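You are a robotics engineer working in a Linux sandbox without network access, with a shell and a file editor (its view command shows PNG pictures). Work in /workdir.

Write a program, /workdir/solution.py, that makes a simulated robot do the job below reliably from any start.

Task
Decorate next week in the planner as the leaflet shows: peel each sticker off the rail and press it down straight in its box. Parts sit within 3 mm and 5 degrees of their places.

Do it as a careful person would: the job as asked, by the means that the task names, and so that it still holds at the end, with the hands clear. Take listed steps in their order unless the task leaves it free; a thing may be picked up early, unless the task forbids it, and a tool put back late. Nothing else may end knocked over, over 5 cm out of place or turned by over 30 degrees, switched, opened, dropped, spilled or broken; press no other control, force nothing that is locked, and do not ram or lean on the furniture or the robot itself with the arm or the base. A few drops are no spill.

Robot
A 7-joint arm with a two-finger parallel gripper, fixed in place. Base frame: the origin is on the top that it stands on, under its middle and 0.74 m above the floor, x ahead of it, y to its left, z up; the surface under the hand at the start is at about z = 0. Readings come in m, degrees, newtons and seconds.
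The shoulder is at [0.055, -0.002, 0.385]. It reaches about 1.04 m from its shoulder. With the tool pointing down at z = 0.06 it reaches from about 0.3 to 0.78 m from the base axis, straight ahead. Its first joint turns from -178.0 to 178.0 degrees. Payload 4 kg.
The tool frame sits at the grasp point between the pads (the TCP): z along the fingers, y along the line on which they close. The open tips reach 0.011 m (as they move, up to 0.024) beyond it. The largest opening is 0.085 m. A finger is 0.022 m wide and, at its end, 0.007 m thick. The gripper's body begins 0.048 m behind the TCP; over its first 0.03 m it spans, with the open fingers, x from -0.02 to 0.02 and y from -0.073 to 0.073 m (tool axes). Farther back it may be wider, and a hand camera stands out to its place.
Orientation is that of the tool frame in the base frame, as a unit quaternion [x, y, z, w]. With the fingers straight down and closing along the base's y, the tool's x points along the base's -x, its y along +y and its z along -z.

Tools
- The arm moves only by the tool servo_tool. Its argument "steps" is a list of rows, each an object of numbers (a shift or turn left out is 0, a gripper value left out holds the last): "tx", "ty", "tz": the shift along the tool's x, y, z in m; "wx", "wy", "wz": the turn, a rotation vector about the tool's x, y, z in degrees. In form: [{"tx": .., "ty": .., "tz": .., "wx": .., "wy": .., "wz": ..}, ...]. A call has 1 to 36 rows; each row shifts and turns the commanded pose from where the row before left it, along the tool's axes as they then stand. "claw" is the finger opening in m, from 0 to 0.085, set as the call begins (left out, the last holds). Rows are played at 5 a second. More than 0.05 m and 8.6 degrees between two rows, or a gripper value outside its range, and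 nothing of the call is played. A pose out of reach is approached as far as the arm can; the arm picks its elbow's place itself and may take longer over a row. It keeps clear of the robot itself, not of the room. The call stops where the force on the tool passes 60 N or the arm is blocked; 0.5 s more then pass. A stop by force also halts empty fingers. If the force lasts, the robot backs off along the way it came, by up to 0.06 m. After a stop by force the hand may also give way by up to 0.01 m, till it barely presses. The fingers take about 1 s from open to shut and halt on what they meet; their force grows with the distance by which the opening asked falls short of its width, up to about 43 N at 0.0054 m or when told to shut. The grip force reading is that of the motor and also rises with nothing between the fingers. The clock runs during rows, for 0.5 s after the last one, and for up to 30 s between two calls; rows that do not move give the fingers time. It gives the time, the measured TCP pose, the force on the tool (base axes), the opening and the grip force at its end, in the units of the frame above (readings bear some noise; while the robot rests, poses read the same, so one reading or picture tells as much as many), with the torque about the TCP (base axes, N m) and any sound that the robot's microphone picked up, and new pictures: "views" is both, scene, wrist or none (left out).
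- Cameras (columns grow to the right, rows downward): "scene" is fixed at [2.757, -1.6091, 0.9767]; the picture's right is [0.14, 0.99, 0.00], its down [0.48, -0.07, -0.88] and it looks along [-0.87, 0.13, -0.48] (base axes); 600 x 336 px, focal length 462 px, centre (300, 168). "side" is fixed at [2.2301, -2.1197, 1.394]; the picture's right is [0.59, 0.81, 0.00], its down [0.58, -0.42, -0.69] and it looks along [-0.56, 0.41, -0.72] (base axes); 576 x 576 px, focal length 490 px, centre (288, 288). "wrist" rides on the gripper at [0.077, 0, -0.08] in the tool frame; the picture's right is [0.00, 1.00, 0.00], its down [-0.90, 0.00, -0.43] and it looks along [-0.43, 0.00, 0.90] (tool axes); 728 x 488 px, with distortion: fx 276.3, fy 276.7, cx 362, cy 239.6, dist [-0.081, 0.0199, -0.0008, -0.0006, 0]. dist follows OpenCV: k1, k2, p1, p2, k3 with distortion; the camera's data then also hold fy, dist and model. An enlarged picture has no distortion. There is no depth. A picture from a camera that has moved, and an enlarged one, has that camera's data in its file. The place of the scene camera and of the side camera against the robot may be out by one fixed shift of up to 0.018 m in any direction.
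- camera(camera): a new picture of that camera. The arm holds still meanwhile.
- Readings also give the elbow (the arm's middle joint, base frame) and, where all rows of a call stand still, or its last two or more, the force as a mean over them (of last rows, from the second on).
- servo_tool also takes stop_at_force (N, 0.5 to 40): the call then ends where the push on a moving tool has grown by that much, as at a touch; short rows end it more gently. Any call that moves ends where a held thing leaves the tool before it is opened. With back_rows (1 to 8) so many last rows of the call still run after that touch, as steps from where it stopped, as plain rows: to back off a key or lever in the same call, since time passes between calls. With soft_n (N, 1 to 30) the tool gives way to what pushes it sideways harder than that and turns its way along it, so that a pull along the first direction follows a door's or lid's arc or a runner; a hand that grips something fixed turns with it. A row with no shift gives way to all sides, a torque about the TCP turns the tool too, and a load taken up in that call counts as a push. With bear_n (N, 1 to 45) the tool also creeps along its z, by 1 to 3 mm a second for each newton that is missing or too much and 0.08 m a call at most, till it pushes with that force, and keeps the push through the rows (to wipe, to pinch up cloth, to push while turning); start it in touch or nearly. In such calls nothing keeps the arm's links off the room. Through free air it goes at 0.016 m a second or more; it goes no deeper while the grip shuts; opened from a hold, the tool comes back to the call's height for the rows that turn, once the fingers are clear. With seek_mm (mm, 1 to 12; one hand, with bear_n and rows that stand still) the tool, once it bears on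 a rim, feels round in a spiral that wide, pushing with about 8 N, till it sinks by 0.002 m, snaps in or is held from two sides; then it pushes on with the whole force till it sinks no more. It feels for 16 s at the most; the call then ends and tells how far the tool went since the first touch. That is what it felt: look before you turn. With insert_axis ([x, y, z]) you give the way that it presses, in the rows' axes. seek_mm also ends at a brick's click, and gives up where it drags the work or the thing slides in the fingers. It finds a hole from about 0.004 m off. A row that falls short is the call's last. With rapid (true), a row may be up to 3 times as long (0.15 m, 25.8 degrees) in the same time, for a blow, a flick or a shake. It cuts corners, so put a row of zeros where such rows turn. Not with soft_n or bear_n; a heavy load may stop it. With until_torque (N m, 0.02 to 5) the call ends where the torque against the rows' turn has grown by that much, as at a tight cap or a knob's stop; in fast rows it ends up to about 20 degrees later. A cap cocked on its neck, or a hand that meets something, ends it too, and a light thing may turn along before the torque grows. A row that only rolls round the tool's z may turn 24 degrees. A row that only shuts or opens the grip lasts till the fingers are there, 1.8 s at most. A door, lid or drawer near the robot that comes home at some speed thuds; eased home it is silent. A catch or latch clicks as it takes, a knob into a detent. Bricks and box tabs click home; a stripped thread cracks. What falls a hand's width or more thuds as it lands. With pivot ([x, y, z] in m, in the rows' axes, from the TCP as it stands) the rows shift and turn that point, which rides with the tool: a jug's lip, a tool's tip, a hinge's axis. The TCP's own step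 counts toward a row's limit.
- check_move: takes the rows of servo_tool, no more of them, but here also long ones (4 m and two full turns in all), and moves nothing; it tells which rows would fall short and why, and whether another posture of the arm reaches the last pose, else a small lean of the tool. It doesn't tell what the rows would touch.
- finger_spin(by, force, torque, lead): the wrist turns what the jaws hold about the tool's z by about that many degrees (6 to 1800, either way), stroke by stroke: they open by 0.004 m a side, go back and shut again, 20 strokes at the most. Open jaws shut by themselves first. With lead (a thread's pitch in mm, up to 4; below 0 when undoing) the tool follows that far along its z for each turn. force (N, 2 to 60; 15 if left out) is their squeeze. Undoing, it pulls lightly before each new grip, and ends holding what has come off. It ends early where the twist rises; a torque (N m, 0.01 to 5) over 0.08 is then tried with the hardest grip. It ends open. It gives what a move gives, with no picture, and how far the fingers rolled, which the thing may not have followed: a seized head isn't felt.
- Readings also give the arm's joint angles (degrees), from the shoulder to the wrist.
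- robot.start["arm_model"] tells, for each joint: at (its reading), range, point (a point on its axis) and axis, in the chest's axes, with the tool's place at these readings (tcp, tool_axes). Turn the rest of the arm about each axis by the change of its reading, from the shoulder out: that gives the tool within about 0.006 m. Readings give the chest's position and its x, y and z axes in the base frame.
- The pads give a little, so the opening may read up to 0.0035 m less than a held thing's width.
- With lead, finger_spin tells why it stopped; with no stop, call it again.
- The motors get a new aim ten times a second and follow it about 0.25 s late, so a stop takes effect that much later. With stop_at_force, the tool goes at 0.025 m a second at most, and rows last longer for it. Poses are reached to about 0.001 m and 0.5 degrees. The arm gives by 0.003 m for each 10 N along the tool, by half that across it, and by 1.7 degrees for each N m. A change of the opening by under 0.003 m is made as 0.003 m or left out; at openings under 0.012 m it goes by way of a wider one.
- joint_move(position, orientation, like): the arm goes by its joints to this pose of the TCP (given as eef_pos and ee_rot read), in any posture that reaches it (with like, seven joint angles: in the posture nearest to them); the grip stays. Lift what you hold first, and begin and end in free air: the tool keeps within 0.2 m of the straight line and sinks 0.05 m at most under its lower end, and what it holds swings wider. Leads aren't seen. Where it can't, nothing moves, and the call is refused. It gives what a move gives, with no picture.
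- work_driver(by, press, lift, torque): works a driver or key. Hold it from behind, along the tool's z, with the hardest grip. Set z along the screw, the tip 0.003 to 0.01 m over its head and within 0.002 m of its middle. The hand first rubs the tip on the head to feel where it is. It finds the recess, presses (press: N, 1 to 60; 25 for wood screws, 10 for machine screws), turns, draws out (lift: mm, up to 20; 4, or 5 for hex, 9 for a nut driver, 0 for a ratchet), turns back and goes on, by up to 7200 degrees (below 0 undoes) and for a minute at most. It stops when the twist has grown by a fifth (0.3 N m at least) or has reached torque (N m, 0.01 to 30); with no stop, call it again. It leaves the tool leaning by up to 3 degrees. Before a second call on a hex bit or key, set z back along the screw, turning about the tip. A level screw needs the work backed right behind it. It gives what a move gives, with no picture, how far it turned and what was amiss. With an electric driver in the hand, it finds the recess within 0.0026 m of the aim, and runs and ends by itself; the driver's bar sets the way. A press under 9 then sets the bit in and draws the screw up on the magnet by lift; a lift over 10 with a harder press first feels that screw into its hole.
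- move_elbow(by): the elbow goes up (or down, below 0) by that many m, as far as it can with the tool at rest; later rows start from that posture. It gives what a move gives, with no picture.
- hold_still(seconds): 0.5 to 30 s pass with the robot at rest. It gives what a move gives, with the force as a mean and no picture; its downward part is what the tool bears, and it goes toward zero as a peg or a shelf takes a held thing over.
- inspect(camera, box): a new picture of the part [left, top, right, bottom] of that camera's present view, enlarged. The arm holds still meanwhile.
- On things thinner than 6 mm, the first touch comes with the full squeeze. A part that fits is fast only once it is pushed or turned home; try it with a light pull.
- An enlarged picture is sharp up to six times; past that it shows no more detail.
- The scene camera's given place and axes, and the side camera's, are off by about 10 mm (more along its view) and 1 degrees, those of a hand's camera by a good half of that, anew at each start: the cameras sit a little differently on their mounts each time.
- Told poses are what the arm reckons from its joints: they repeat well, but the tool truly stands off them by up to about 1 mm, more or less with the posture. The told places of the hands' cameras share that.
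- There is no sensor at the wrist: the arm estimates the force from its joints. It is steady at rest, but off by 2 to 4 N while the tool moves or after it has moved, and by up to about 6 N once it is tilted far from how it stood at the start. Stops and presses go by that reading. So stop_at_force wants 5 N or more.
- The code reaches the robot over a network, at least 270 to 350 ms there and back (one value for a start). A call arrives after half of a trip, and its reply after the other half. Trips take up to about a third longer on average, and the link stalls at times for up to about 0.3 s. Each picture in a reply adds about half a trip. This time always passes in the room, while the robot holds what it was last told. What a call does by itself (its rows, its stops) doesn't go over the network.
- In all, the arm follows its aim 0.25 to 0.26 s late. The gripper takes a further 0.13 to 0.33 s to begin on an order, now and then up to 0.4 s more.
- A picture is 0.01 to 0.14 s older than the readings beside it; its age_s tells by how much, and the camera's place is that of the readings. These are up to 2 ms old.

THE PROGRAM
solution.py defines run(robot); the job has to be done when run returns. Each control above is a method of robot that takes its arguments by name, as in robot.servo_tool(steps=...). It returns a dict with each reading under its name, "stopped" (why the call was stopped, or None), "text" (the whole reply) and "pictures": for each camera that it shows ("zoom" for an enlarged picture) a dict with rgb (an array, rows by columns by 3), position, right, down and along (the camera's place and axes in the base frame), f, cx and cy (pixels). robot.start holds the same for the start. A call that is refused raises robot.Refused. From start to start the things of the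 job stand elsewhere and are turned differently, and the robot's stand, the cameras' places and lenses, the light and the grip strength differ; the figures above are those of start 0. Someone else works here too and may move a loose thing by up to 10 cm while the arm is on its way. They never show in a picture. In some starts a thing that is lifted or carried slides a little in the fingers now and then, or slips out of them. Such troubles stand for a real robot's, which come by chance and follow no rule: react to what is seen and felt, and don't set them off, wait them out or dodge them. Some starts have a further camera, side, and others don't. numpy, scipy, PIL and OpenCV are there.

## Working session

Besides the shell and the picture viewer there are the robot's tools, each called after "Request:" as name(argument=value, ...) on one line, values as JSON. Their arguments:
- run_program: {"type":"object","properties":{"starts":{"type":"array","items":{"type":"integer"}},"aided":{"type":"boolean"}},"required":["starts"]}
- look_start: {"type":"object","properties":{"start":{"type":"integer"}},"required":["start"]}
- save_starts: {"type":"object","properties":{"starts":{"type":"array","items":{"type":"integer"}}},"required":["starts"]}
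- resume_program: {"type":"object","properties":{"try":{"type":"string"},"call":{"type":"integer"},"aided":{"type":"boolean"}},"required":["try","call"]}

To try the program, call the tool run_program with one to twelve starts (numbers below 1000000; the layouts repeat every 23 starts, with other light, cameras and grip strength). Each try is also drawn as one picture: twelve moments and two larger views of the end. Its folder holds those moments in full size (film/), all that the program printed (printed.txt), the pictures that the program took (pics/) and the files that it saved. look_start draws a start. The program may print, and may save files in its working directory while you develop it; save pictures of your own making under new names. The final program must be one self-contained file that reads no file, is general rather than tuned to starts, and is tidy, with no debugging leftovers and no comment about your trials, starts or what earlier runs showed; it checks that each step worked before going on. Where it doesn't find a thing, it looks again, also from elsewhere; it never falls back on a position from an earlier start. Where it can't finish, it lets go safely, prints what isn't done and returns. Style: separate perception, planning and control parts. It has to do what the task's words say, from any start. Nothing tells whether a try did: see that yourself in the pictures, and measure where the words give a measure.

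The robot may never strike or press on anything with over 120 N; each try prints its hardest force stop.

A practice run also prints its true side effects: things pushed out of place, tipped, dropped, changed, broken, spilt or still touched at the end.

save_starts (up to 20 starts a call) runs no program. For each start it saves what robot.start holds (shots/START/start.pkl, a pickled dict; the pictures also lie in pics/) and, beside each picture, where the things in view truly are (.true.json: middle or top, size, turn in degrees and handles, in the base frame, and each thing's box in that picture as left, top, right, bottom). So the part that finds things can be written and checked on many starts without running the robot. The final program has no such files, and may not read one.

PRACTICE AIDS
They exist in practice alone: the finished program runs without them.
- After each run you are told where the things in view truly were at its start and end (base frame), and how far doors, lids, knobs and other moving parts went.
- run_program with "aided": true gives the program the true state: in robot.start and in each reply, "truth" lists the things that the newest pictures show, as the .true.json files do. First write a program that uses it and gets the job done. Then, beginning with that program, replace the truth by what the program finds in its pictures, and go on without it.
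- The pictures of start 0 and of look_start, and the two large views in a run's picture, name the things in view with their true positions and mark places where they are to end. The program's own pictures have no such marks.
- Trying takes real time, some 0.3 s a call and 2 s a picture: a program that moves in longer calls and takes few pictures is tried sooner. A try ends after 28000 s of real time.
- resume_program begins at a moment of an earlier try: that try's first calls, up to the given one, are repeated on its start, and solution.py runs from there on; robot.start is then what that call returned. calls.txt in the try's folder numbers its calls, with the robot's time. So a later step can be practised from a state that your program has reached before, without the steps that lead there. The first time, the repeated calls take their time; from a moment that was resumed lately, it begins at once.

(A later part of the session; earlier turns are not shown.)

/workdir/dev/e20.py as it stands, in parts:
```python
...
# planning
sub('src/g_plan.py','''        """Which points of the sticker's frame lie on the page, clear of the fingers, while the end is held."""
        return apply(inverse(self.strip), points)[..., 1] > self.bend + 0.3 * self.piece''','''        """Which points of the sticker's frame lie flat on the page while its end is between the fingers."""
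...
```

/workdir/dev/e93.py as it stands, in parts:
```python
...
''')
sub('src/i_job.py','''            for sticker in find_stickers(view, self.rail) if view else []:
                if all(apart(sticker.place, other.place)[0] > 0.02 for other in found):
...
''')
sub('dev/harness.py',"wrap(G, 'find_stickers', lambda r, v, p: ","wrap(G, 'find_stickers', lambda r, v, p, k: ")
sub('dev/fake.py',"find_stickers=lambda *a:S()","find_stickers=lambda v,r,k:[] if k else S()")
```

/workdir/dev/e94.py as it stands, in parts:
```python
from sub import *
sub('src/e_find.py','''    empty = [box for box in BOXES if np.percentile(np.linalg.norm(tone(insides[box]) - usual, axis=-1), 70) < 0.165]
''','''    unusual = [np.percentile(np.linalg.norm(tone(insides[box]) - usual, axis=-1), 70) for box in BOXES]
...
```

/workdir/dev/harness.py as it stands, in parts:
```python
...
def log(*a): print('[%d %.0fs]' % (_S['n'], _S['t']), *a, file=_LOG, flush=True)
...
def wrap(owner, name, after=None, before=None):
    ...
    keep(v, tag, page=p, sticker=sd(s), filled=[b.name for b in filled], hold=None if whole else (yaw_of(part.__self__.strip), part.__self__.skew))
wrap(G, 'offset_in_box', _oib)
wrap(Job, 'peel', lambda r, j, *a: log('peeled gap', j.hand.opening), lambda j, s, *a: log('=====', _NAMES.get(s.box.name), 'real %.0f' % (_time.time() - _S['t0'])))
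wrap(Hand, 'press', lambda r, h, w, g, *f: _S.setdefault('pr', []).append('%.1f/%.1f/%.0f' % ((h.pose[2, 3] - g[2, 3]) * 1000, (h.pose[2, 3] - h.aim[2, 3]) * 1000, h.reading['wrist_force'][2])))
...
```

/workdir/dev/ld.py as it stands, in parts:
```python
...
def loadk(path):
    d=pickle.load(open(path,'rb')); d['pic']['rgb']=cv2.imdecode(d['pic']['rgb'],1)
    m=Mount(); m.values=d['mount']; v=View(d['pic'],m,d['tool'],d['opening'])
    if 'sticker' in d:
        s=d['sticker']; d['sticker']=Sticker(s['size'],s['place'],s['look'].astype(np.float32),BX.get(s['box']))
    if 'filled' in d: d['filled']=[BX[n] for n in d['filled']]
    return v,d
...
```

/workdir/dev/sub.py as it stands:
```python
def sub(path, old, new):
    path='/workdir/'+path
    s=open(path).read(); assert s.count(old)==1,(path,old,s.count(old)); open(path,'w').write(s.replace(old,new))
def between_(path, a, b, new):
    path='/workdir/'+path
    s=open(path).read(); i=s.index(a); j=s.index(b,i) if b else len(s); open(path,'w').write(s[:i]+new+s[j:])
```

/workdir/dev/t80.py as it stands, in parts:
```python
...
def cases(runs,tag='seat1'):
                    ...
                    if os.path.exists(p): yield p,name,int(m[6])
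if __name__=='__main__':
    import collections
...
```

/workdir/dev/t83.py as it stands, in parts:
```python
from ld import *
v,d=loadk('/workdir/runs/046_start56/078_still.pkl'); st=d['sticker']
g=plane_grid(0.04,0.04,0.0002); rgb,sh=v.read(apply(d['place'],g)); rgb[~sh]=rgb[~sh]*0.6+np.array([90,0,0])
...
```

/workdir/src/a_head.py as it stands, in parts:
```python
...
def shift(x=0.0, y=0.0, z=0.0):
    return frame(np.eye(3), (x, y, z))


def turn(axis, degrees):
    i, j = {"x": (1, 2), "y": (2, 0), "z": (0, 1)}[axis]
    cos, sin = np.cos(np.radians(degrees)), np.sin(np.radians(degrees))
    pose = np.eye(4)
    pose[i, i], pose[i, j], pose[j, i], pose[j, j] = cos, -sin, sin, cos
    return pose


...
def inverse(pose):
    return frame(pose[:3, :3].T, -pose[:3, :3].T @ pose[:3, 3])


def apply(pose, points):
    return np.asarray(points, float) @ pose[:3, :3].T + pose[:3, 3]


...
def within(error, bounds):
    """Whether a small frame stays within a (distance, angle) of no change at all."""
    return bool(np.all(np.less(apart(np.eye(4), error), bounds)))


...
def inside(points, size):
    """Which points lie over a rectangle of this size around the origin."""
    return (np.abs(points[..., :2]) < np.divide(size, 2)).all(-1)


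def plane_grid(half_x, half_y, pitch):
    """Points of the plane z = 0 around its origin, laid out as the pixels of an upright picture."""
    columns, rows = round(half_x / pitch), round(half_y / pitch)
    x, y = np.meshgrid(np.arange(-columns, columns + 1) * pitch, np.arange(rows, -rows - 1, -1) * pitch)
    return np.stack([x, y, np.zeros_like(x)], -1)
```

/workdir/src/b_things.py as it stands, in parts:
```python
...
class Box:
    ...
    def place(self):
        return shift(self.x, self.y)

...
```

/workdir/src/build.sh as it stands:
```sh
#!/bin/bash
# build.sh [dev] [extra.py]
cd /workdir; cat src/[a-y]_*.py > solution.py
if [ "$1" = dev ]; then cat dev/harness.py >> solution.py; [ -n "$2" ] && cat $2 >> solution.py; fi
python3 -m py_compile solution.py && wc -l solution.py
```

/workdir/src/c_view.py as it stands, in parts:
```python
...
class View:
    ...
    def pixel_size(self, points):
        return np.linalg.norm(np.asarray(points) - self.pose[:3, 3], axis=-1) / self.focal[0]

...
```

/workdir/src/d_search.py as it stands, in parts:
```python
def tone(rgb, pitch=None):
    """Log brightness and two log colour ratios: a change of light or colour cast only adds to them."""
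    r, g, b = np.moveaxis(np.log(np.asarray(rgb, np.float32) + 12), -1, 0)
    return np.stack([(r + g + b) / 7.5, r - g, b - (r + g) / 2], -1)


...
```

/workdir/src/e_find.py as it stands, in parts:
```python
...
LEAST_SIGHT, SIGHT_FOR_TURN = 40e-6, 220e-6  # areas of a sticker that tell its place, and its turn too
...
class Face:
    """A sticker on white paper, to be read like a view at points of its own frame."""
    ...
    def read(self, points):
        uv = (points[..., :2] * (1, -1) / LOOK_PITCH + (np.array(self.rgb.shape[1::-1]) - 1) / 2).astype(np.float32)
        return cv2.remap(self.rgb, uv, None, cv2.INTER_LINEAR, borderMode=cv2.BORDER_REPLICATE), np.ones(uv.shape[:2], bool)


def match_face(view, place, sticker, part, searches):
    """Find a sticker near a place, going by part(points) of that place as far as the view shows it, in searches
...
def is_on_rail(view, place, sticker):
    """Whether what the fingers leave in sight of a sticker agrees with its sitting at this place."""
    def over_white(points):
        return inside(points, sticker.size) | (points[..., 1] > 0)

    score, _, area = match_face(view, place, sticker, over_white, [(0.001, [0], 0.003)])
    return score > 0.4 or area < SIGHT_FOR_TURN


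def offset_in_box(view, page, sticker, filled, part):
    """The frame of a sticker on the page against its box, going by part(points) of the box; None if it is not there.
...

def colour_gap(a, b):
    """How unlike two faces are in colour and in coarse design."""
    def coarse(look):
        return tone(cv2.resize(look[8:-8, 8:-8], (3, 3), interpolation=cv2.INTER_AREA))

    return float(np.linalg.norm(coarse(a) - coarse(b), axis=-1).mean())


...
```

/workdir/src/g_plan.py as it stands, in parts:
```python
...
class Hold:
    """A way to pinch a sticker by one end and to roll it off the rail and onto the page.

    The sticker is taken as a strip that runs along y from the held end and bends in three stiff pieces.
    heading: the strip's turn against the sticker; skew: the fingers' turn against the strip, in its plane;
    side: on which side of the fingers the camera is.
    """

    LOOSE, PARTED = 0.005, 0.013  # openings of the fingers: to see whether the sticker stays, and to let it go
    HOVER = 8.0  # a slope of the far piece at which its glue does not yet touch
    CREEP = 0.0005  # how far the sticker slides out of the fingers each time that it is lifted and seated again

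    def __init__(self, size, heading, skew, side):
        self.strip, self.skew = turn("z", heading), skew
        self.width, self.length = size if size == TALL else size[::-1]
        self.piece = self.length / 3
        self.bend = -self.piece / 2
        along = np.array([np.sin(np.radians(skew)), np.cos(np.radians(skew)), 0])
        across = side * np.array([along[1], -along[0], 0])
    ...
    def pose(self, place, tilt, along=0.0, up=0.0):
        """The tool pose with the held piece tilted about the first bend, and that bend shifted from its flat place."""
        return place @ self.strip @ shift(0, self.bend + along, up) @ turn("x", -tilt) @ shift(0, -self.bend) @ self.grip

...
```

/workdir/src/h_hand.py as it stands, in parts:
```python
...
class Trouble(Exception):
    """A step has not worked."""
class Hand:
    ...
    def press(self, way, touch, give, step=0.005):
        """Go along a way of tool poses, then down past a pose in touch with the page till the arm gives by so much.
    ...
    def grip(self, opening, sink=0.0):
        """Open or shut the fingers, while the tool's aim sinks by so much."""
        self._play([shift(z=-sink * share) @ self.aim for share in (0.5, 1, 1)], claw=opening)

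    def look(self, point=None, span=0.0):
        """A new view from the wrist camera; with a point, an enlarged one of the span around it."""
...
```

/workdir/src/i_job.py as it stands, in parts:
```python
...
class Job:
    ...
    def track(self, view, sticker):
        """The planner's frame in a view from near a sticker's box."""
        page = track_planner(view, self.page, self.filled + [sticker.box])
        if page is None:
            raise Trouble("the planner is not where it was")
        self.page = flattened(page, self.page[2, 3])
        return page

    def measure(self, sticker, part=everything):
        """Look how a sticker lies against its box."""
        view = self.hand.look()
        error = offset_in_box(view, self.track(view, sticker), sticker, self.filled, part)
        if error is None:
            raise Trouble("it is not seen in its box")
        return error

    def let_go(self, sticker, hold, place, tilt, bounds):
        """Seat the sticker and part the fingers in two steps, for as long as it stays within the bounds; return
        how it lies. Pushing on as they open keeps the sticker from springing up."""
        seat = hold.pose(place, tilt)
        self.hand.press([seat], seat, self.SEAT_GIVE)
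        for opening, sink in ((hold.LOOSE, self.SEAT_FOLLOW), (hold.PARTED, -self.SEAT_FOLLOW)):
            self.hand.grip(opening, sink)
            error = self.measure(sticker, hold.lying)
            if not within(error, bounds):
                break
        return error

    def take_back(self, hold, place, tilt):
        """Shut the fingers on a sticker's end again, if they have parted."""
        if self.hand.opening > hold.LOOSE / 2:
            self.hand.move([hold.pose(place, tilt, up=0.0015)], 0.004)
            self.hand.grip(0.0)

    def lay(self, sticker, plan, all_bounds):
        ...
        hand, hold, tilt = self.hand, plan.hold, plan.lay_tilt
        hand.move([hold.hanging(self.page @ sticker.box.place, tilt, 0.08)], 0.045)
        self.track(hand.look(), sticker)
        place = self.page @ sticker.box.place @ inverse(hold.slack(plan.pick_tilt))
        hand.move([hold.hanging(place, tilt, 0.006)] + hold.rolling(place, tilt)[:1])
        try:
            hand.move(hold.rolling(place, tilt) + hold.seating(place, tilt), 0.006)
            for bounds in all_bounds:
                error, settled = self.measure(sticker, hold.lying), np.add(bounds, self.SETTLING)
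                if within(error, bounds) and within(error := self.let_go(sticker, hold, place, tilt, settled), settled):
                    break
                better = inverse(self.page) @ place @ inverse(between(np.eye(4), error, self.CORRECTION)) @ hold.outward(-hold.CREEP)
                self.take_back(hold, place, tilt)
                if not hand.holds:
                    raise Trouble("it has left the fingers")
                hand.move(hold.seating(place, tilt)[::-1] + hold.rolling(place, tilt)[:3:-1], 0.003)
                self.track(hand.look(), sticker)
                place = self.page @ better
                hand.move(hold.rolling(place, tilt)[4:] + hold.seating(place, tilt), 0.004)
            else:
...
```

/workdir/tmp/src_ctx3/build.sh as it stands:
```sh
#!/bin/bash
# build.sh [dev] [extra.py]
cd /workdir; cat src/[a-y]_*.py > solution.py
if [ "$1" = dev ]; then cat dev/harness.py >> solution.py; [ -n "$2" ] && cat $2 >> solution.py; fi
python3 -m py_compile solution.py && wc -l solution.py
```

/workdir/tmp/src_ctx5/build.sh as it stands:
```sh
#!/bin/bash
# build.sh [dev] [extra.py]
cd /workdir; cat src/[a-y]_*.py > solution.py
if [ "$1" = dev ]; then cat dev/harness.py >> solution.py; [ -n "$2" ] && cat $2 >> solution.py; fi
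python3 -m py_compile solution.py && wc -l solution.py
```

View /workdir/pics/a.png

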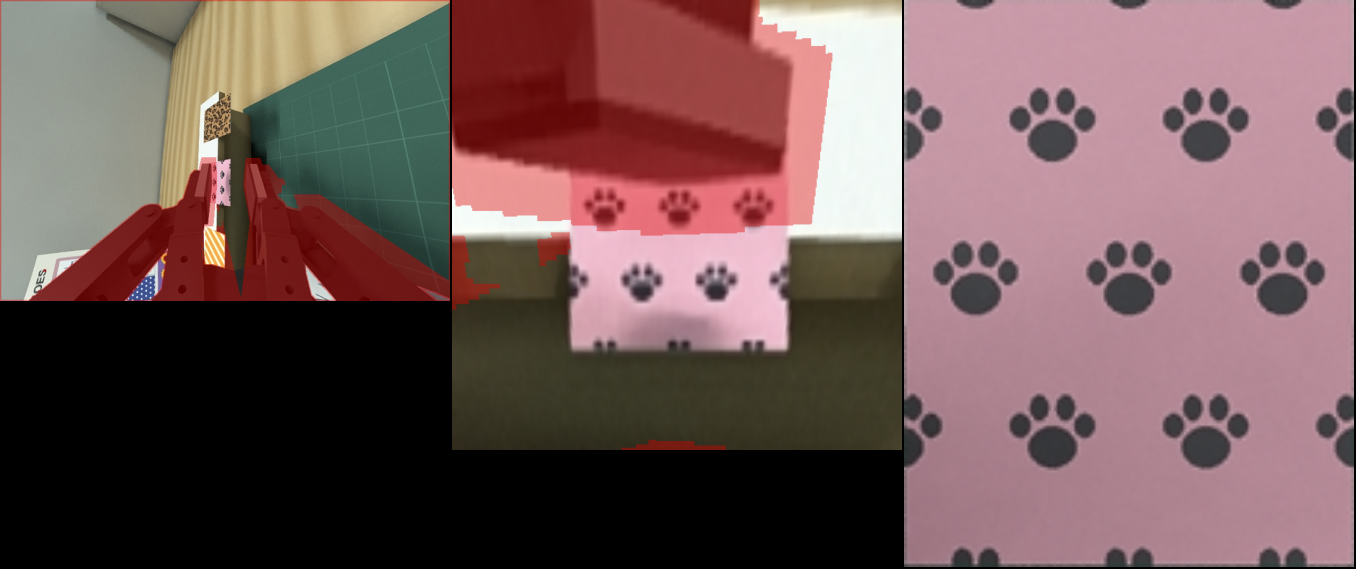

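```bash
cd /workdir/dev; cat sub.py; cat > e90.py <<'EOF'
from sub import *
sub('src/e_find.py', """        return inside(points, sticker.size) | (points[..., 1] > 0)
""", """        return inside(points, np.subtract(sticker.size, 0.004)) | (points[..., 1] > 0.001)
""")
sub('src/e_find.py', "return score > 0.4 or area < SIGHT_FOR_TURN", "return score > 0.35 or area < SIGHT_FOR_TURN")
sub('src/e_find.py', '''def colour_gap(a, b):''', '''def seen_middle_slope(view, place, sticker, hold):
    """The slope of the middle piece of a sticker whose far piece lies at this place and whose held end stands up:
    that of the bent shape which best explains the view."""
    piece, strip = hold.piece, place @ hold.strip
    grid = plane_grid(hold.width / 2 + 0.012, 1.1 * piece, 0.0005) - (0, 0.6 * piece, 0)
    rgb, shown = view.read(apply(strip, grid))
    seen, ground, eye = tone(rgb)[shown], grid[shown], apply(inverse(strip), view.pose[:3, 3])
    face = Face(sticker, 0.5 * view.pixel_size(place[:3, 3]))

    def raised(y, slope):
        return shift(0, y) @ turn("x", -slope) @ shift(0, -y)

    def sighted(plane):
        start, ends = apply(inverse(plane), eye), apply(inverse(plane), ground)
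        return start + (ends - start) * start[2] / (start[2] - ends[:, 2:])

    def misfit(middle, end):
        on_end = sighted(raised(piece / 2, middle) @ raised(-piece / 2, end - middle))
        is_end = on_end[:, 1] < -piece / 2
        points = np.where(is_end[:, None], on_end, sighted(raised(piece / 2, middle)))
        gaps = seen - tone(face.read(apply(hold.strip, points)[None])[0][0])
        on_face = (np.abs(points[:, 0]) < hold.width / 2) & (points[:, 1] > -hold.length / 2)
        gaps[~on_face, 0] *= 0.3  # shadows fall on the page
        for region in (on_face & is_end, on_face & ~is_end, ~on_face):
            gaps[region] -= np.median(gaps[region], 0) if region.any() else 0
        return np.minimum(np.linalg.norm(gaps, axis=-1), 0.5).mean()

    return min(itertools.product(range(-2, 28), range(20, 64, 4)), key=lambda shape: misfit(*shape))[0] if len(seen) else 0


def colour_gap(a, b):''')
sub('src/g_plan.py', """    CREEP = 0.0005""", """    AJAR = (3, 11)  # slopes at which the glue may catch a lifted middle piece, so that it cannot be pressed flat
    CREEP = 0.0005""")
EOF
python3 e90.py; cat > t84.py <<'EOF'
from t80 import *
from multiprocessing import Pool
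def one(c):
    p, name, t = c
    v, d = loadk(p); st = d['sticker']
    if not d.get('hold'): return None
    hold = Hold(st.size, round(d['hold'][0]), d['hold'][1], 1)
    e = offset_in_box(v, d['page'], st, d['filled'], hold.lying)
    if e is None: return None
    t0=time.time(); s=seen_middle_slope(v, d['page'] @ st.box.place @ e, st, hold)
    return t,s,time.time()-t0,name,d['hold'][1]
if __name__ == '__main__':
    with Pool(2) as P: R = [r for r in P.map(one, list(cases(sys.argv[1:]))) if r]
    for t in sorted({r[0] for r in R}): print(t, sorted(r[1] for r in R if r[0]==t))
    print(max(r[2] for r in R), [r for r in R if r[0]==0 and r[1]>2])
    v,d=loadk('/workdir/runs/046_start56/078_still.pkl'); st=d['sticker']
    print(match_face(v,d['place'],st,lambda q: inside(q,np.subtract(st.size,.004))|(q[...,1]>0.001),[(0.001,[0],0.003)])[::2])
EOF
export OMP_NUM_THREADS=1; time python3 t84.py 034 046
```

```text
def sub(path, old, new):
    path='/workdir/'+path
    s=open(path).read(); assert s.count(old)==1,(path,old,s.count(old)); open(path,'w').write(s.replace(old,new))
def between_(path, a, b, new):
    path='/workdir/'+path
    s=open(path).read(); i=s.index(a); j=s.index(b,i) if b else len(s); open(path,'w').write(s[:i]+new+s[j:])
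0 [-2, -2, -2, -2, -2, -2, -2, -2, -2, -2, -2, -2, -2, -2, -1, -1, -1, -1, -1, -1, -1, 0, 0, 0, 0, 0, 0, 0, 0, 0, 0, 0, 0, 0, 0, 0, 0, 0, 0, 0, 0, 1, 1, 1, 1, 1, 2, 3, 3, 3, 5]
3 [4]
4 [2, 9]
5 [3]
6 [3, 5]
7 [4]
8 [11]
9 [10]
11 [10, 11, 11, 13]
12 [10]
14 [6, 14, 14]
15 [14, 14, 15, 16]
16 [17]
17 [10, 16, 16, 16, 17, 18]
18 [16, 17, 18]
19 [12, 18, 19, 21]
20 [17]
21 [20, 21, 21, 21]
23 [22]
24 [23]
0.6214179992675781 [(0, 5, 0.1975572109222412, 'brown', 60), (0, 3, 0.19277715682983398, 'yellow', -55), (0, 3, 0.29277944564819336, 'black', 15), (0, 3, 0.2242281436920166, 'red', 45)]
(0.7296527028083801, np.float64(0.00067))
real	0m29.373s
user	0m56.529s
sys	0m0.310s
```

```bash
cd /workdir/dev; cat > e91.py <<'EOF'
from sub import *
between_('src/i_job.py', '    def measure(self, sticker, part=everything):', '    def take_back(', '''    def locate(self, view, sticker, part):
        """The frame of a sticker's box in a view, and the sticker's frame against it."""
        page = self.track(view, sticker)
        error = offset_in_box(view, page, sticker, self.filled, part)
        if error is None:
            raise Trouble("it is not seen in its box")
        return page @ sticker.box.place, error

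    def measure(self, sticker, part=everything):
        """Look how a sticker lies against its box."""
        return self.locate(self.hand.look(), sticker, part)[1]

    def let_go(self, sticker, hold, seat, bounds, picky):
        """Seat the sticker and part the fingers in two steps, for as long as it stays within the bounds; return
        whether it lies well, and how. Pushing on as they open keeps the sticker from springing up."""
        self.hand.press([seat], seat, self.SEAT_GIVE)
        for opening, sink in ((hold.LOOSE, self.SEAT_FOLLOW), (hold.PARTED, -self.SEAT_FOLLOW)):
            self.hand.grip(opening, sink)
            view = self.hand.look()
            box, error = self.locate(view, sticker, hold.lying)
            if not within(error, bounds):
                return False, error
        ajar = picky and hold.AJAR[0] <= seen_middle_slope(view, box @ error, sticker, hold) <= hold.AJAR[1]
        return not ajar, error

''')
sub('src/i_job.py', '''                error, settled = self.measure(sticker, hold.lying), np.add(bounds, self.SETTLING)
                if within(error, bounds) and within(error := self.let_go(sticker, hold, place, tilt, settled), settled):
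                    break
''', '''                error = self.measure(sticker, hold.lying)
                if within(error, bounds):
                    lies_well, error = self.let_go(sticker, hold, hold.pose(place, tilt), np.add(bounds, self.SETTLING),
                                                   picky=bounds in self.LET_GO[:-1])
                    if lies_well:
                        break
''')
sub('dev/harness.py', "wrap(G, 'offset_in_box', _oib)", "wrap(G, 'offset_in_box', _oib)\nwrap(G, 'seen_middle_slope', lambda r, *a: log('slope', r, 'AJAR' if 3 <= r <= 11 else ''))")
EOF
python3 e91.py; cd ..; cat tmp/x.py; cat dev/fake.py | head -70; cat dev/sm.py
```

```text
CAP = 7200
"""kinematic dry run of the whole job: python3 fake.py layouts..."""
exec(open('ld.py').read()); exec(open('truths.py').read()); exec(open('t23.py').read().split("if __name__")[0].split("\n",1)[1])
class Fake:
    class Refused(Exception): pass
    def __init__(s,st):
        s.start=st; s.m=ArmModel(st); s.q=np.array(st['joint angles'],float); s.cmd=s.m.tool; s.gap=0.085; s.held=False; s.t=0; s.job=None; s.mingap=1; s.maxstrain=0
    def rep(s,stopped=None):
        T=s.m.forward(s.q)[0]
        return {'eef_pos':T[:3,3].tolist(),'ee_rot':Rotation.from_matrix(T[:3,:3]).as_quat().tolist(),'joint angles':s.q.tolist(),'finger_gap':max(s.gap,0.0005*s.held),'stopped':stopped}
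    def servo_tool(s,steps,claw=None,**k):
        assert 1<=len(steps)<=36
        if claw is not None: s.gap=claw
        for r in steps:
            v=np.array([r.get(k,0) for k in ('tx','ty','tz','wx','wy','wz')]); assert np.linalg.norm(v[:3])<=0.05 and np.linalg.norm(v[3:])<=8.6
            s.cmd=s.cmd@nudge(np.r_[v[:3],np.radians(v[3:])]); q=s.m.solve(s.cmd,s.q); s.t+=0.2
            if q is not None: s.q=q; s.maxstrain=max(s.maxstrain,s.m.strain(q))
        s.t+=0.9
        return s.rep()
    def joint_move(s,position,orientation,like):
        s.t+=1+np.abs(np.array(like)-s.q).max()/40; s.q=np.array(like); s.cmd=s.m.forward(s.q)[0]; return s.rep()
def dry(n,P=None):
    st,P0,tr=layout(n)
    if P is None: P=P0
    if P is None: return 'no truth'
    R=P@RAIL_FROM_PLANNER; rb=Fake(st); job=Job(rb); out=[]; G=globals()
    S=lambda: [Sticker(BX[b].size,shift(SX[c],0.004 if BX[b].size==TALL else 0.0025),None,BX[b]) for b,c in sorted(NB.items(),key=lambda i:SX[i[1]]) if BX[b] not in job.filled]
    Hand.look=lambda s,*a: 'view'
    Hand.press=lambda s,w,g,*a: s._follow(w+[g],0.005)
    G.update(spot_planner=lambda *a:P, find_rail=lambda *a:R, find_planner=lambda *a:(P,'m'), learn_mount=lambda *a:P, find_leaflet=lambda *a:R,
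      read_leaflet=lambda *a:{BX[b]:1 for b in NB}, find_stickers=lambda v,r,k:[] if k else S(), assign_boxes=lambda *a:[], find_on_rail=lambda v,r,s:(r@s.place,None), is_on_rail=lambda *a:True,
      track_planner=lambda *a:P, offset_in_box=lambda *a:np.eye(4), guess_planner=lambda *a:(1,P))
    def peel(sticker,tried):
        rb.held=True; out.append(NB[sticker.box.name][:3])
        try: p=Job.peel(job,sticker,tried)
        except Trouble as e: rb.held=False; out[-1]+='!'+str(e)[-14:]; raise
        out[-1]+=' %s%d%s%s'%({0:'',90:'L',-90:'R'}[round(yaw_of(p.hold.strip))],p.hold.skew,'' if p.pick_tilt==35 else 'p%d'%p.pick_tilt,'' if p.lay_tilt in(68,64) else 'l%d'%p.lay_tilt); return p
    def lay(s,p,b): Job.lay(job,s,p,b); rb.held=False
    job.peel,job.lay=peel,lay
    t0=time.time()
    try: job.decorate()
    except Trouble as e: out.append('STOP '+str(e))
    return '%d/10 t%.0f cpu%.0f st%.1f '%(len(job.results),rb.t,time.time()-t0,rb.maxstrain)+', '.join(out)
if __name__=='__main__':
    _print=print; print=lambda *a:None
    for n in sys.argv[1:]: _print(n,dry(int(n)),flush=True)
"""sm.py run [all]: one line per sticker"""
import sys,glob,re
def nums(s): return [float(x) for x in re.findall(r'-?\d+\.?\d*',s)]
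def short(m):
    if m is None or m=='None': return 'None'
    x,y,z,a=nums(m); return '%g,%g,%g'%(x+0,y+0,a+0)
allv=len(sys.argv)>2
for d in sorted(glob.glob('/workdir/runs/%s*'%sys.argv[1]),key=lambda d:int(d.split('start')[1])):
    parts=open(d+'/log.txt').read().split('=====')
    print('##',d.split('/')[-1],'survey calls',parts[0].strip().split('\n')[-1].split()[0],re.findall('TROUBLE.*|Traceback',parts[0]),parts[-1].strip().split('\n')[-1])
    for p in parts[1:]:
        L=p.split('\n'); out=[L[0].split()[0]]; odd=False; fin=None
        for l in L[1:]:
            b=l.split('] ',1)[-1]
            if b.startswith('plan '): out.append(re.sub(r' side (-?1) tilts ',lambda m:'+' if m[1]=='1' else '-',b[5:].split(' [')[0]))
            elif b.startswith('seat'):
                m=re.match(r'seat(\d+) (\S+) (None|\(.*?\)) a(\d+)',b)
                out.append(('S' if int(m[1])<2 else 'o')+short(m[3])+('a'+m[4] if int(m[4])<300 else '')+('?'+m[2] if float(m[2])<0.8 else ''))
            elif b.startswith('lies'):
                m=re.match(r'lies (\S+) (None|\(.*?\))',b); t=re.search(r'TRUE (\(.*?\)) tilt (\S+) z \[(.*?)\]',b)
                out.append('L'+short(m[2])); fin=(m[2],t)
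            elif b.startswith(('TROUBLE','STOP','Traceback','TEXT')) and 'time cap' not in b: out.append('<'+b.replace('servo_tool stopped in ','').replace('TROUBLE ','')[:28]+'>'); odd=True
            elif b.startswith('track'): out.append('trk'+short(re.match(r'track (None|\(.*?\))',b)[1])) if b.startswith('track None') or max(map(abs,nums(b)[:2]))>4 else None
        if fin and fin[1]: out.append('TRUE'+short(fin[1][1])+(' z'+fin[1][3] if fin[1][2]!='0' else ''))
        big=fin is None or fin[0]=='None' or (lambda v:(v[0]**2+v[1]**2)**.5>1.7 or abs(v[3])>2.5)(nums(fin[0]))
        if allv or odd or big or out[0] in ('purple','orange') or sum(o[0]=='S' for o in out[1:])>1: print('  ',' '.join(out))
```

```bash
cd /workdir/dev; sed -i 's/track_planner=lambda \*a:P,/track_planner=lambda *a:P, seen_middle_slope=lambda *a:0,/' fake.py; sed -i "s/            elif b.startswith('lies'):/            elif b.startswith('slope'): out.append('s'+b[6:].strip().replace(' ',''))\n&/" sm.py; time python3 fake.py 5 2>&1 | tail -3; cd ..; echo "CAP = 12000" > tmp/x.py; src/build.sh dev tmp/x.py
```

```text
5 10/10 t594 cpu4 st0.7 blu 30, yel 0, gre 0, bla 8, tea 8, red 25, pin 38, bro 50, pur R-14, ora R-8
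1770 solution.py
real	0m4.578s
user	0m4.687s
sys	0m0.068s
```

Request:
run_program(starts=[1152,1191,1206,1239,1250,1279,1303,1324], aided=false)

```text
start 1152: the program ran to its end; ended at 1172 s after 563 calls; force stops 0; side effects: none; picture: runs/050_start1152/film.png
truly, at the start (base frame, m): blue dotted sticker middle [-0.006, 0.294, 0.079], turned 45.0 degrees; yellow sunflower sticker middle [0.038, 0.337, 0.079], turned 45.0 degrees; purple garland sticker middle [0.096, 0.394, 0.079], turned 45.0 degrees; green gingham sticker middle [0.152, 0.452, 0.079], turned 45.0 degrees; black night-flower sticker middle [0.196, 0.495, 0.079], turned 45.0 degrees; teal checklist sticker middle [0.239, 0.538, 0.079], turned 45.0 degrees; red pinstripe sticker middle [0.282, 0.582, 0.079], turned 45.0 degrees; orange striped sticker middle [0.34, 0.638, 0.079], turned 45.0 degrees; pink paw-print sticker middle [0.397, 0.696, 0.079], turned 45.0 degrees; brown leopard sticker middle [0.44, 0.74, 0.079], turned 45.0 degrees; open weekly planner middle [0.334, 0.402, 0.024], turned 45.0 degrees; sticker board middle [0.304, 0.431, 0.04], turned 45.0 degrees; layout leaflet middle [0.068, 0.656, 0.133], turned 44.0 degrees
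truly, at the end (base frame, m): blue dotted sticker middle [0.458, 0.461, 0.02], turned 46.0 degrees; yellow sunflower sticker middle [0.245, 0.322, 0.02], turned 46.0 degrees; purple garland sticker middle [0.503, 0.444, 0.02], turned 46.0 degrees; green gingham sticker middle [0.341, 0.342, 0.02], turned 45.0 degrees; black night-flower sticker middle [0.363, 0.441, 0.02], turned 45.0 degrees; teal checklist sticker middle [0.177, 0.334, 0.02], turned 45.0 degrees; red pinstripe sticker middle [0.449, 0.529, 0.02], turned 46.0 degrees; orange striped sticker middle [0.33, 0.266, 0.02], turned 45.0 degrees; pink paw-print sticker middle [0.353, 0.508, 0.02], turned 45.0 degrees; brown leopard sticker middle [0.233, 0.393, 0.02], turned 46.0 degrees; open weekly planner middle [0.339, 0.404, 0.024], turned 45.0 degrees; sticker board middle [0.304, 0.432, 0.04], turned 45.0 degrees
FRI row 1: it does not stay in its box
TUE row 1: it has left the fingers
SAT-SUN strip: it does not stay in its box
SAT-SUN strip: the page is not felt where it should be
SAT-SUN strip: the page is not felt where it should be
Not done: TUE row 1

start 1191: the program ran to its end; ended at 936 s after 442 calls; force stops 0; side effects: none; picture: runs/050_start1191/film.png
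truly, at the start (base frame, m): yellow sunflower sticker middle [0.038, 0.337, 0.079], turned 45.0 degrees; purple garland sticker middle [0.096, 0.394, 0.079], turned 45.0 degrees; green gingham sticker middle [0.152, 0.452, 0.079], turned 45.0 degrees; black night-flower sticker middle [0.196, 0.495, 0.079], turned 45.0 degrees; teal checklist sticker middle [0.239, 0.538, 0.079], turned 45.0 degrees; red pinstripe sticker middle [0.282, 0.581, 0.079], turned 45.0 degrees; orange striped sticker middle [0.34, 0.638, 0.079], turned 45.0 degrees; pink paw-print sticker middle [0.397, 0.696, 0.079], turned 45.0 degrees; brown leopard sticker middle [0.44, 0.74, 0.079], turned 45.0 degrees; open weekly planner middle [0.334, 0.402, 0.024], turned 45.0 degrees; sticker board middle [0.304, 0.431, 0.04], turned 45.0 degrees
truly, at the end (base frame, m): blue dotted sticker middle [0.454, 0.46, 0.02], turned 45.0 degrees; yellow sunflower sticker middle [0.241, 0.323, 0.02], turned 45.0 degrees; purple garland sticker middle [0.5, 0.443, 0.02], turned 45.0 degrees; green gingham sticker middle [0.337, 0.341, 0.02], turned 46.0 degrees; black night-flower sticker middle [0.359, 0.44, 0.02], turned 45.0 degrees; teal checklist sticker middle [0.174, 0.332, 0.02], turned 44.0 degrees; red pinstripe sticker middle [0.443, 0.526, 0.02], turned 45.0 degrees; orange striped sticker middle [0.326, 0.265, 0.02], turned 45.0 degrees; pink paw-print sticker middle [0.349, 0.509, 0.02], turned 45.0 degrees; brown leopard sticker middle [0.231, 0.39, 0.02], turned 45.0 degrees; open weekly planner middle [0.335, 0.403, 0.024], turned 45.0 degrees; sticker board middle [0.304, 0.432, 0.04], turned 45.0 degrees
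TUE row 1: it is not where it was on the rail
Done: all 10 stickers are in their boxes.

start 1206: the program ran to its end; ended at 1058 s after 506 calls; force stops 0; side effects: none; picture: runs/050_start1206/film.png
truly, at the start (base frame, m): blue dotted sticker middle [0.204, -0.188, 0.079], turned 0.0 degrees; yellow sunflower sticker middle [0.265, -0.188, 0.079], turned 0.0 degrees; purple garland sticker middle [0.346, -0.19, 0.079], turned 0.0 degrees; green gingham sticker middle [0.427, -0.188, 0.079], turned 0.0 degrees; black night-flower sticker middle [0.488, -0.188, 0.079], turned 0.0 degrees; teal checklist sticker middle [0.549, -0.188, 0.079], turned 0.0 degrees; red pinstripe sticker middle [0.61, -0.188, 0.079], turned 0.0 degrees; orange striped sticker middle [0.692, -0.19, 0.079], turned 0.0 degrees; pink paw-print sticker middle [0.773, -0.188, 0.079], turned 0.0 degrees; brown leopard sticker middle [0.834, -0.188, 0.079], turned 0.0 degrees; sticker board middle [0.52, -0.31, 0.04], turned 0.0 degrees; open weekly planner middle [0.52, -0.352, 0.024], turned 0.0 degrees; layout leaflet middle [0.43, 0.08, 0.133], turned 14.0 degrees
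truly, at the end (base frame, m): blue dotted sticker middle [0.645, -0.399, 0.02], turned 0.0 degrees; yellow sunflower sticker middle [0.395, -0.345, 0.02], turned 0.0 degrees; purple garland sticker middle [0.662, -0.444, 0.02], turned -1.0 degrees; green gingham sticker middle [0.476, -0.398, 0.02], turned 0.0 degrees; black night-flower sticker middle [0.563, -0.345, 0.02], turned 1.0 degrees; teal checklist sticker middle [0.356, -0.291, 0.02], turned 0.0 degrees; red pinstripe sticker middle [0.686, -0.345, 0.02], turned 0.0 degrees; orange striped sticker middle [0.416, -0.444, 0.02], turned 1.0 degrees; pink paw-print sticker middle [0.603, -0.291, 0.02], turned -1.0 degrees; brown leopard sticker middle [0.436, -0.291, 0.02], turned 0.0 degrees; open weekly planner middle [0.52, -0.354, 0.024], turned 0.0 degrees; sticker board middle [0.521, -0.311, 0.04], turned 0.0 degrees
MON row 2: it does not stay in its box
Done: all 10 stickers are in their boxes.

start 1239: the program ran to its end; ended at 1126 s after 531 calls; force stops 0; side effects: week orange is still touched; picture: runs/050_start1239/film.png
truly, at the start (base frame, m): blue dotted sticker middle [0.204, -0.188, 0.079], turned 0.0 degrees; yellow sunflower sticker middle [0.265, -0.188, 0.079], turned 0.0 degrees; purple garland sticker middle [0.346, -0.19, 0.079], turned 0.0 degrees; green gingham sticker middle [0.427, -0.188, 0.079], turned 0.0 degrees; black night-flower sticker middle [0.488, -0.188, 0.079], turned 0.0 degrees; teal checklist sticker middle [0.549, -0.188, 0.079], turned 0.0 degrees; red pinstripe sticker middle [0.61, -0.188, 0.079], turned 0.0 degrees; orange striped sticker middle [0.692, -0.19, 0.079], turned 0.0 degrees; pink paw-print sticker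 middle [0.773, -0.188, 0.079], turned 0.0 degrees; brown leopard sticker middle [0.834, -0.188, 0.079], turned 0.0 degrees; open weekly planner middle [0.52, -0.352, 0.024], turned 0.0 degrees; sticker board middle [0.52, -0.31, 0.04], turned 0.0 degrees
truly, at the end (base frame, m): blue dotted sticker middle [0.643, -0.399, 0.02], turned -2.0 degrees; yellow sunflower sticker middle [0.395, -0.341, 0.02], turned -1.0 degrees; purple garland sticker middle [0.662, -0.445, 0.02], turned 0.0 degrees; green gingham sticker middle [0.475, -0.396, 0.02], turned -1.0 degrees; black night-flower sticker middle [0.561, -0.343, 0.02], turned -1.0 degrees; teal checklist sticker middle [0.355, -0.287, 0.02], turned -1.0 degrees; red pinstripe sticker middle [0.684, -0.344, 0.02], turned 1.0 degrees; orange striped sticker middle [0.417, -0.443, 0.192], turned 8.0 degrees; pink paw-print sticker middle [0.603, -0.291, 0.02], turned -1.0 degrees; brown leopard sticker middle [0.436, -0.288, 0.02], turned 0.0 degrees; open weekly planner middle [0.518, -0.353, 0.024], turned -1.0 degrees; sticker board middle [0.52, -0.311, 0.04], turned 0.0 degrees
SUN row 2: it does not stay in its box
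MON-TUE strip: the arm does not reach a pose
MON-TUE strip: the arm does not reach a pose
MON-TUE strip: the arm does not reach a pose
MON-TUE strip: the arm does not reach a pose
Stopped: the sticker for MON-TUE strip stays in the fingers
Not done: MON-TUE strip

start 1250: the program ran to its end; ended at 1204 s after 565 calls; force stops 0; side effects: none; picture: runs/050_start1250/film.png
truly, at the start (base frame, m): blue dotted sticker middle [0.846, 0.238, 0.079], turned -180.0 degrees; yellow sunflower sticker middle [0.785, 0.238, 0.079], turned -180.0 degrees; purple garland sticker middle [0.704, 0.239, 0.079], turned -180.0 degrees; green gingham sticker middle [0.623, 0.238, 0.079], turned -180.0 degrees; black night-flower sticker middle [0.562, 0.238, 0.079], turned -180.0 degrees; teal checklist sticker middle [0.501, 0.238, 0.079], turned -180.0 degrees; red pinstripe sticker middle [0.44, 0.238, 0.079], turned -180.0 degrees; orange striped sticker middle [0.358, 0.239, 0.079], turned -180.0 degrees; pink paw-print sticker middle [0.277, 0.238, 0.079], turned -180.0 degrees; brown leopard sticker middle [0.216, 0.238, 0.079], turned -180.0 degrees; layout leaflet middle [0.581, 0.055, 0.133], turned -175.0 degrees; sticker board middle [0.53, 0.36, 0.04], turned -180.0 degrees
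truly, at the end (base frame, m): blue dotted sticker middle [0.405, 0.454, 0.02], turned 179.0 degrees; yellow sunflower sticker middle [0.654, 0.396, 0.02], turned 179.0 degrees; purple garland sticker middle [0.386, 0.498, 0.02], turned 179.0 degrees; green gingham sticker middle [0.573, 0.451, 0.02], turned 180.0 degrees; black night-flower sticker middle [0.485, 0.397, 0.02], turned 180.0 degrees; teal checklist sticker middle [0.695, 0.342, 0.02], turned 179.0 degrees; red pinstripe sticker middle [0.365, 0.398, 0.02], turned 179.0 degrees; orange striped sticker middle [0.632, 0.495, 0.02], turned -179.0 degrees; pink paw-print sticker middle [0.444, 0.345, 0.02], turned 179.0 degrees; brown leopard sticker middle [0.613, 0.343, 0.02], turned 179.0 degrees; open weekly planner middle [0.529, 0.407, 0.024], turned 179.0 degrees; sticker board middle [0.531, 0.361, 0.04], turned 180.0 degrees; layout leaflet middle [0.581, 0.055, 0.133], turned -175.0 degrees
SAT row 3: it does not stay in its box
MON row 2: it does not stay in its box
Not done: NOTES row 1

start 1279: the program ran to its end; ended at 899 s after 440 calls; force stops 0; side effects: none; picture: runs/050_start1279/film.png
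truly, at the start (base frame, m): blue dotted sticker middle [0.767, -0.43, 0.079], turned 135.0 degrees; yellow sunflower sticker middle [0.723, -0.387, 0.079], turned 135.0 degrees; purple garland sticker middle [0.667, -0.328, 0.079], turned 135.0 degrees; green gingham sticker middle [0.609, -0.272, 0.079], turned 135.0 degrees; black night-flower sticker middle [0.565, -0.229, 0.079], turned 135.0 degrees; teal checklist sticker middle [0.522, -0.186, 0.079], turned 135.0 degrees; red pinstripe sticker middle [0.479, -0.142, 0.079], turned 135.0 degrees; orange striped sticker middle [0.423, -0.084, 0.079], turned 135.0 degrees; pink paw-print sticker middle [0.364, -0.027, 0.079], turned 135.0 degrees; brown leopard sticker middle [0.321, 0.016, 0.079], turned 135.0 degrees; layout leaflet middle [0.418, -0.451, 0.133], turned 147.0 degrees; sticker board middle [0.629, -0.12, 0.04], turned 135.0 degrees
truly, at the end (base frame, m): blue dotted sticker middle [0.605, 0.028, 0.02], turned 134.0 degrees; yellow sunflower sticker middle [0.741, -0.185, 0.02], turned 135.0 degrees; purple garland sticker middle [0.621, 0.076, 0.02], turned 134.0 degrees; green gingham sticker middle [0.72, -0.092, 0.02], turned 135.0 degrees; black night-flower sticker middle [0.622, -0.068, 0.02], turned 135.0 degrees; teal checklist sticker middle [0.73, -0.254, 0.02], turned 135.0 degrees; red pinstripe sticker middle [0.537, 0.019, 0.02], turned 135.0 degrees; orange striped sticker middle [0.798, -0.101, 0.02], turned 135.0 degrees; pink paw-print sticker middle [0.556, -0.077, 0.02], turned 135.0 degrees; brown leopard sticker middle [0.674, -0.196, 0.02], turned 135.0 degrees; open weekly planner middle [0.66, -0.091, 0.024], turned 135.0 degrees; sticker board middle [0.63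, -0.12, 0.04], turned 135.0 degrees
Done: all 10 stickers are in their boxes.

start 1303: the program ran to its end; ended at 986 s after 482 calls; force stops 0; side effects: none; picture: runs/050_start1303/film.png
truly, at the start (base frame, m): blue dotted sticker middle [0.846, 0.238, 0.079], turned -180.0 degrees; yellow sunflower sticker middle [0.785, 0.238, 0.079], turned -180.0 degrees; purple garland sticker middle [0.704, 0.239, 0.079], turned -180.0 degrees; green gingham sticker middle [0.623, 0.238, 0.079], turned -180.0 degrees; black night-flower sticker middle [0.562, 0.238, 0.079], turned -180.0 degrees; teal checklist sticker middle [0.501, 0.238, 0.079], turned -180.0 degrees; red pinstripe sticker middle [0.44, 0.238, 0.079], turned -180.0 degrees; orange striped sticker middle [0.358, 0.239, 0.079], turned -180.0 degrees; pink paw-print sticker middle [0.277, 0.238, 0.079], turned -180.0 degrees; brown leopard sticker middle [0.216, 0.238, 0.079], turned -180.0 degrees; sticker board middle [0.53, 0.36, 0.04], turned -180.0 degrees; open weekly planner middle [0.53, 0.402, 0.024], turned -180.0 degrees
truly, at the end (base frame, m): blue dotted sticker middle [0.406, 0.45, 0.02], turned 179.0 degrees; yellow sunflower sticker middle [0.655, 0.394, 0.02], turned 180.0 degrees; purple garland sticker middle [0.387, 0.495, 0.02], turned 180.0 degrees; green gingham sticker middle [0.573, 0.448, 0.02], turned -180.0 degrees; black night-flower sticker middle [0.486, 0.393, 0.02], turned 180.0 degrees; teal checklist sticker middle [0.694, 0.34, 0.02], turned 179.0 degrees; red pinstripe sticker middle [0.364, 0.391, 0.02], turned 178.0 degrees; orange striped sticker middle [0.634, 0.494, 0.02], turned 179.0 degrees; pink paw-print sticker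 middle [0.446, 0.34, 0.02], turned 180.0 degrees; brown leopard sticker middle [0.613, 0.34, 0.02], turned 180.0 degrees; open weekly planner middle [0.53, 0.404, 0.024], turned 180.0 degrees; sticker board middle [0.531, 0.361, 0.04], turned 180.0 degrees
truly, parts that move: mailer front wall turns from 90 (shut) to 0 (open) degrees: 0 at the start, 0 to 0 on the way, 0 at the end
SAT row 3: it does not stay in its box
Not done: SUN row 2

start 1324: the program ran to its end; ended at 1099 s after 512 calls; force stops 0; side effects: none; picture: runs/050_start1324/film.png
truly, at the start (base frame, m): blue dotted sticker middle [0.254, -0.188, 0.079], turned 0.0 degrees; yellow sunflower sticker middle [0.315, -0.188, 0.079], turned 0.0 degrees; purple garland sticker middle [0.396, -0.19, 0.079], turned 0.0 degrees; green gingham sticker middle [0.477, -0.188, 0.079], turned 0.0 degrees; black night-flower sticker middle [0.538, -0.188, 0.079], turned 0.0 degrees; teal checklist sticker middle [0.599, -0.188, 0.079], turned 0.0 degrees; red pinstripe sticker middle [0.66, -0.188, 0.079], turned 0.0 degrees; orange striped sticker middle [0.742, -0.19, 0.079], turned 0.0 degrees; pink paw-print sticker middle [0.823, -0.188, 0.079], turned 0.0 degrees; brown leopard sticker middle [0.884, -0.189, 0.079], turned 0.0 degrees; layout leaflet middle [0.489, 0.054, 0.133], turned 4.0 degrees
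truly, at the end (base frame, m): blue dotted sticker middle [0.694, -0.399, 0.02], turned 0.0 degrees; yellow sunflower sticker middle [0.446, -0.346, 0.02], turned 0.0 degrees; purple garland sticker middle [0.713, -0.446, 0.02], turned 0.0 degrees; green gingham sticker middle [0.528, -0.4, 0.02], turned 0.0 degrees; black night-flower sticker middle [0.613, -0.346, 0.02], turned 0.0 degrees; teal checklist sticker middle [0.407, -0.292, 0.02], turned 0.0 degrees; red pinstripe sticker middle [0.736, -0.346, 0.02], turned 0.0 degrees; orange striped sticker middle [0.477, -0.445, 0.02], turned 90.0 degrees; pink paw-print sticker middle [0.654, -0.291, 0.02], turned 0.0 degrees; brown leopard sticker middle [0.487, -0.292, 0.02], turned 0.0 degrees; open weekly planner middle [0.57, -0.355, 0.024], turned 0.0 degrees; sticker board middle [0.571, -0.311, 0.04], turned 0.0 degrees
SAT row 3: it does not stay in its box
MON-TUE strip: it is not seen in its box
MON-TUE strip: it is not seen in its box
MON-TUE strip: it is not seen in its box
Not done: MON-TUE strip
```

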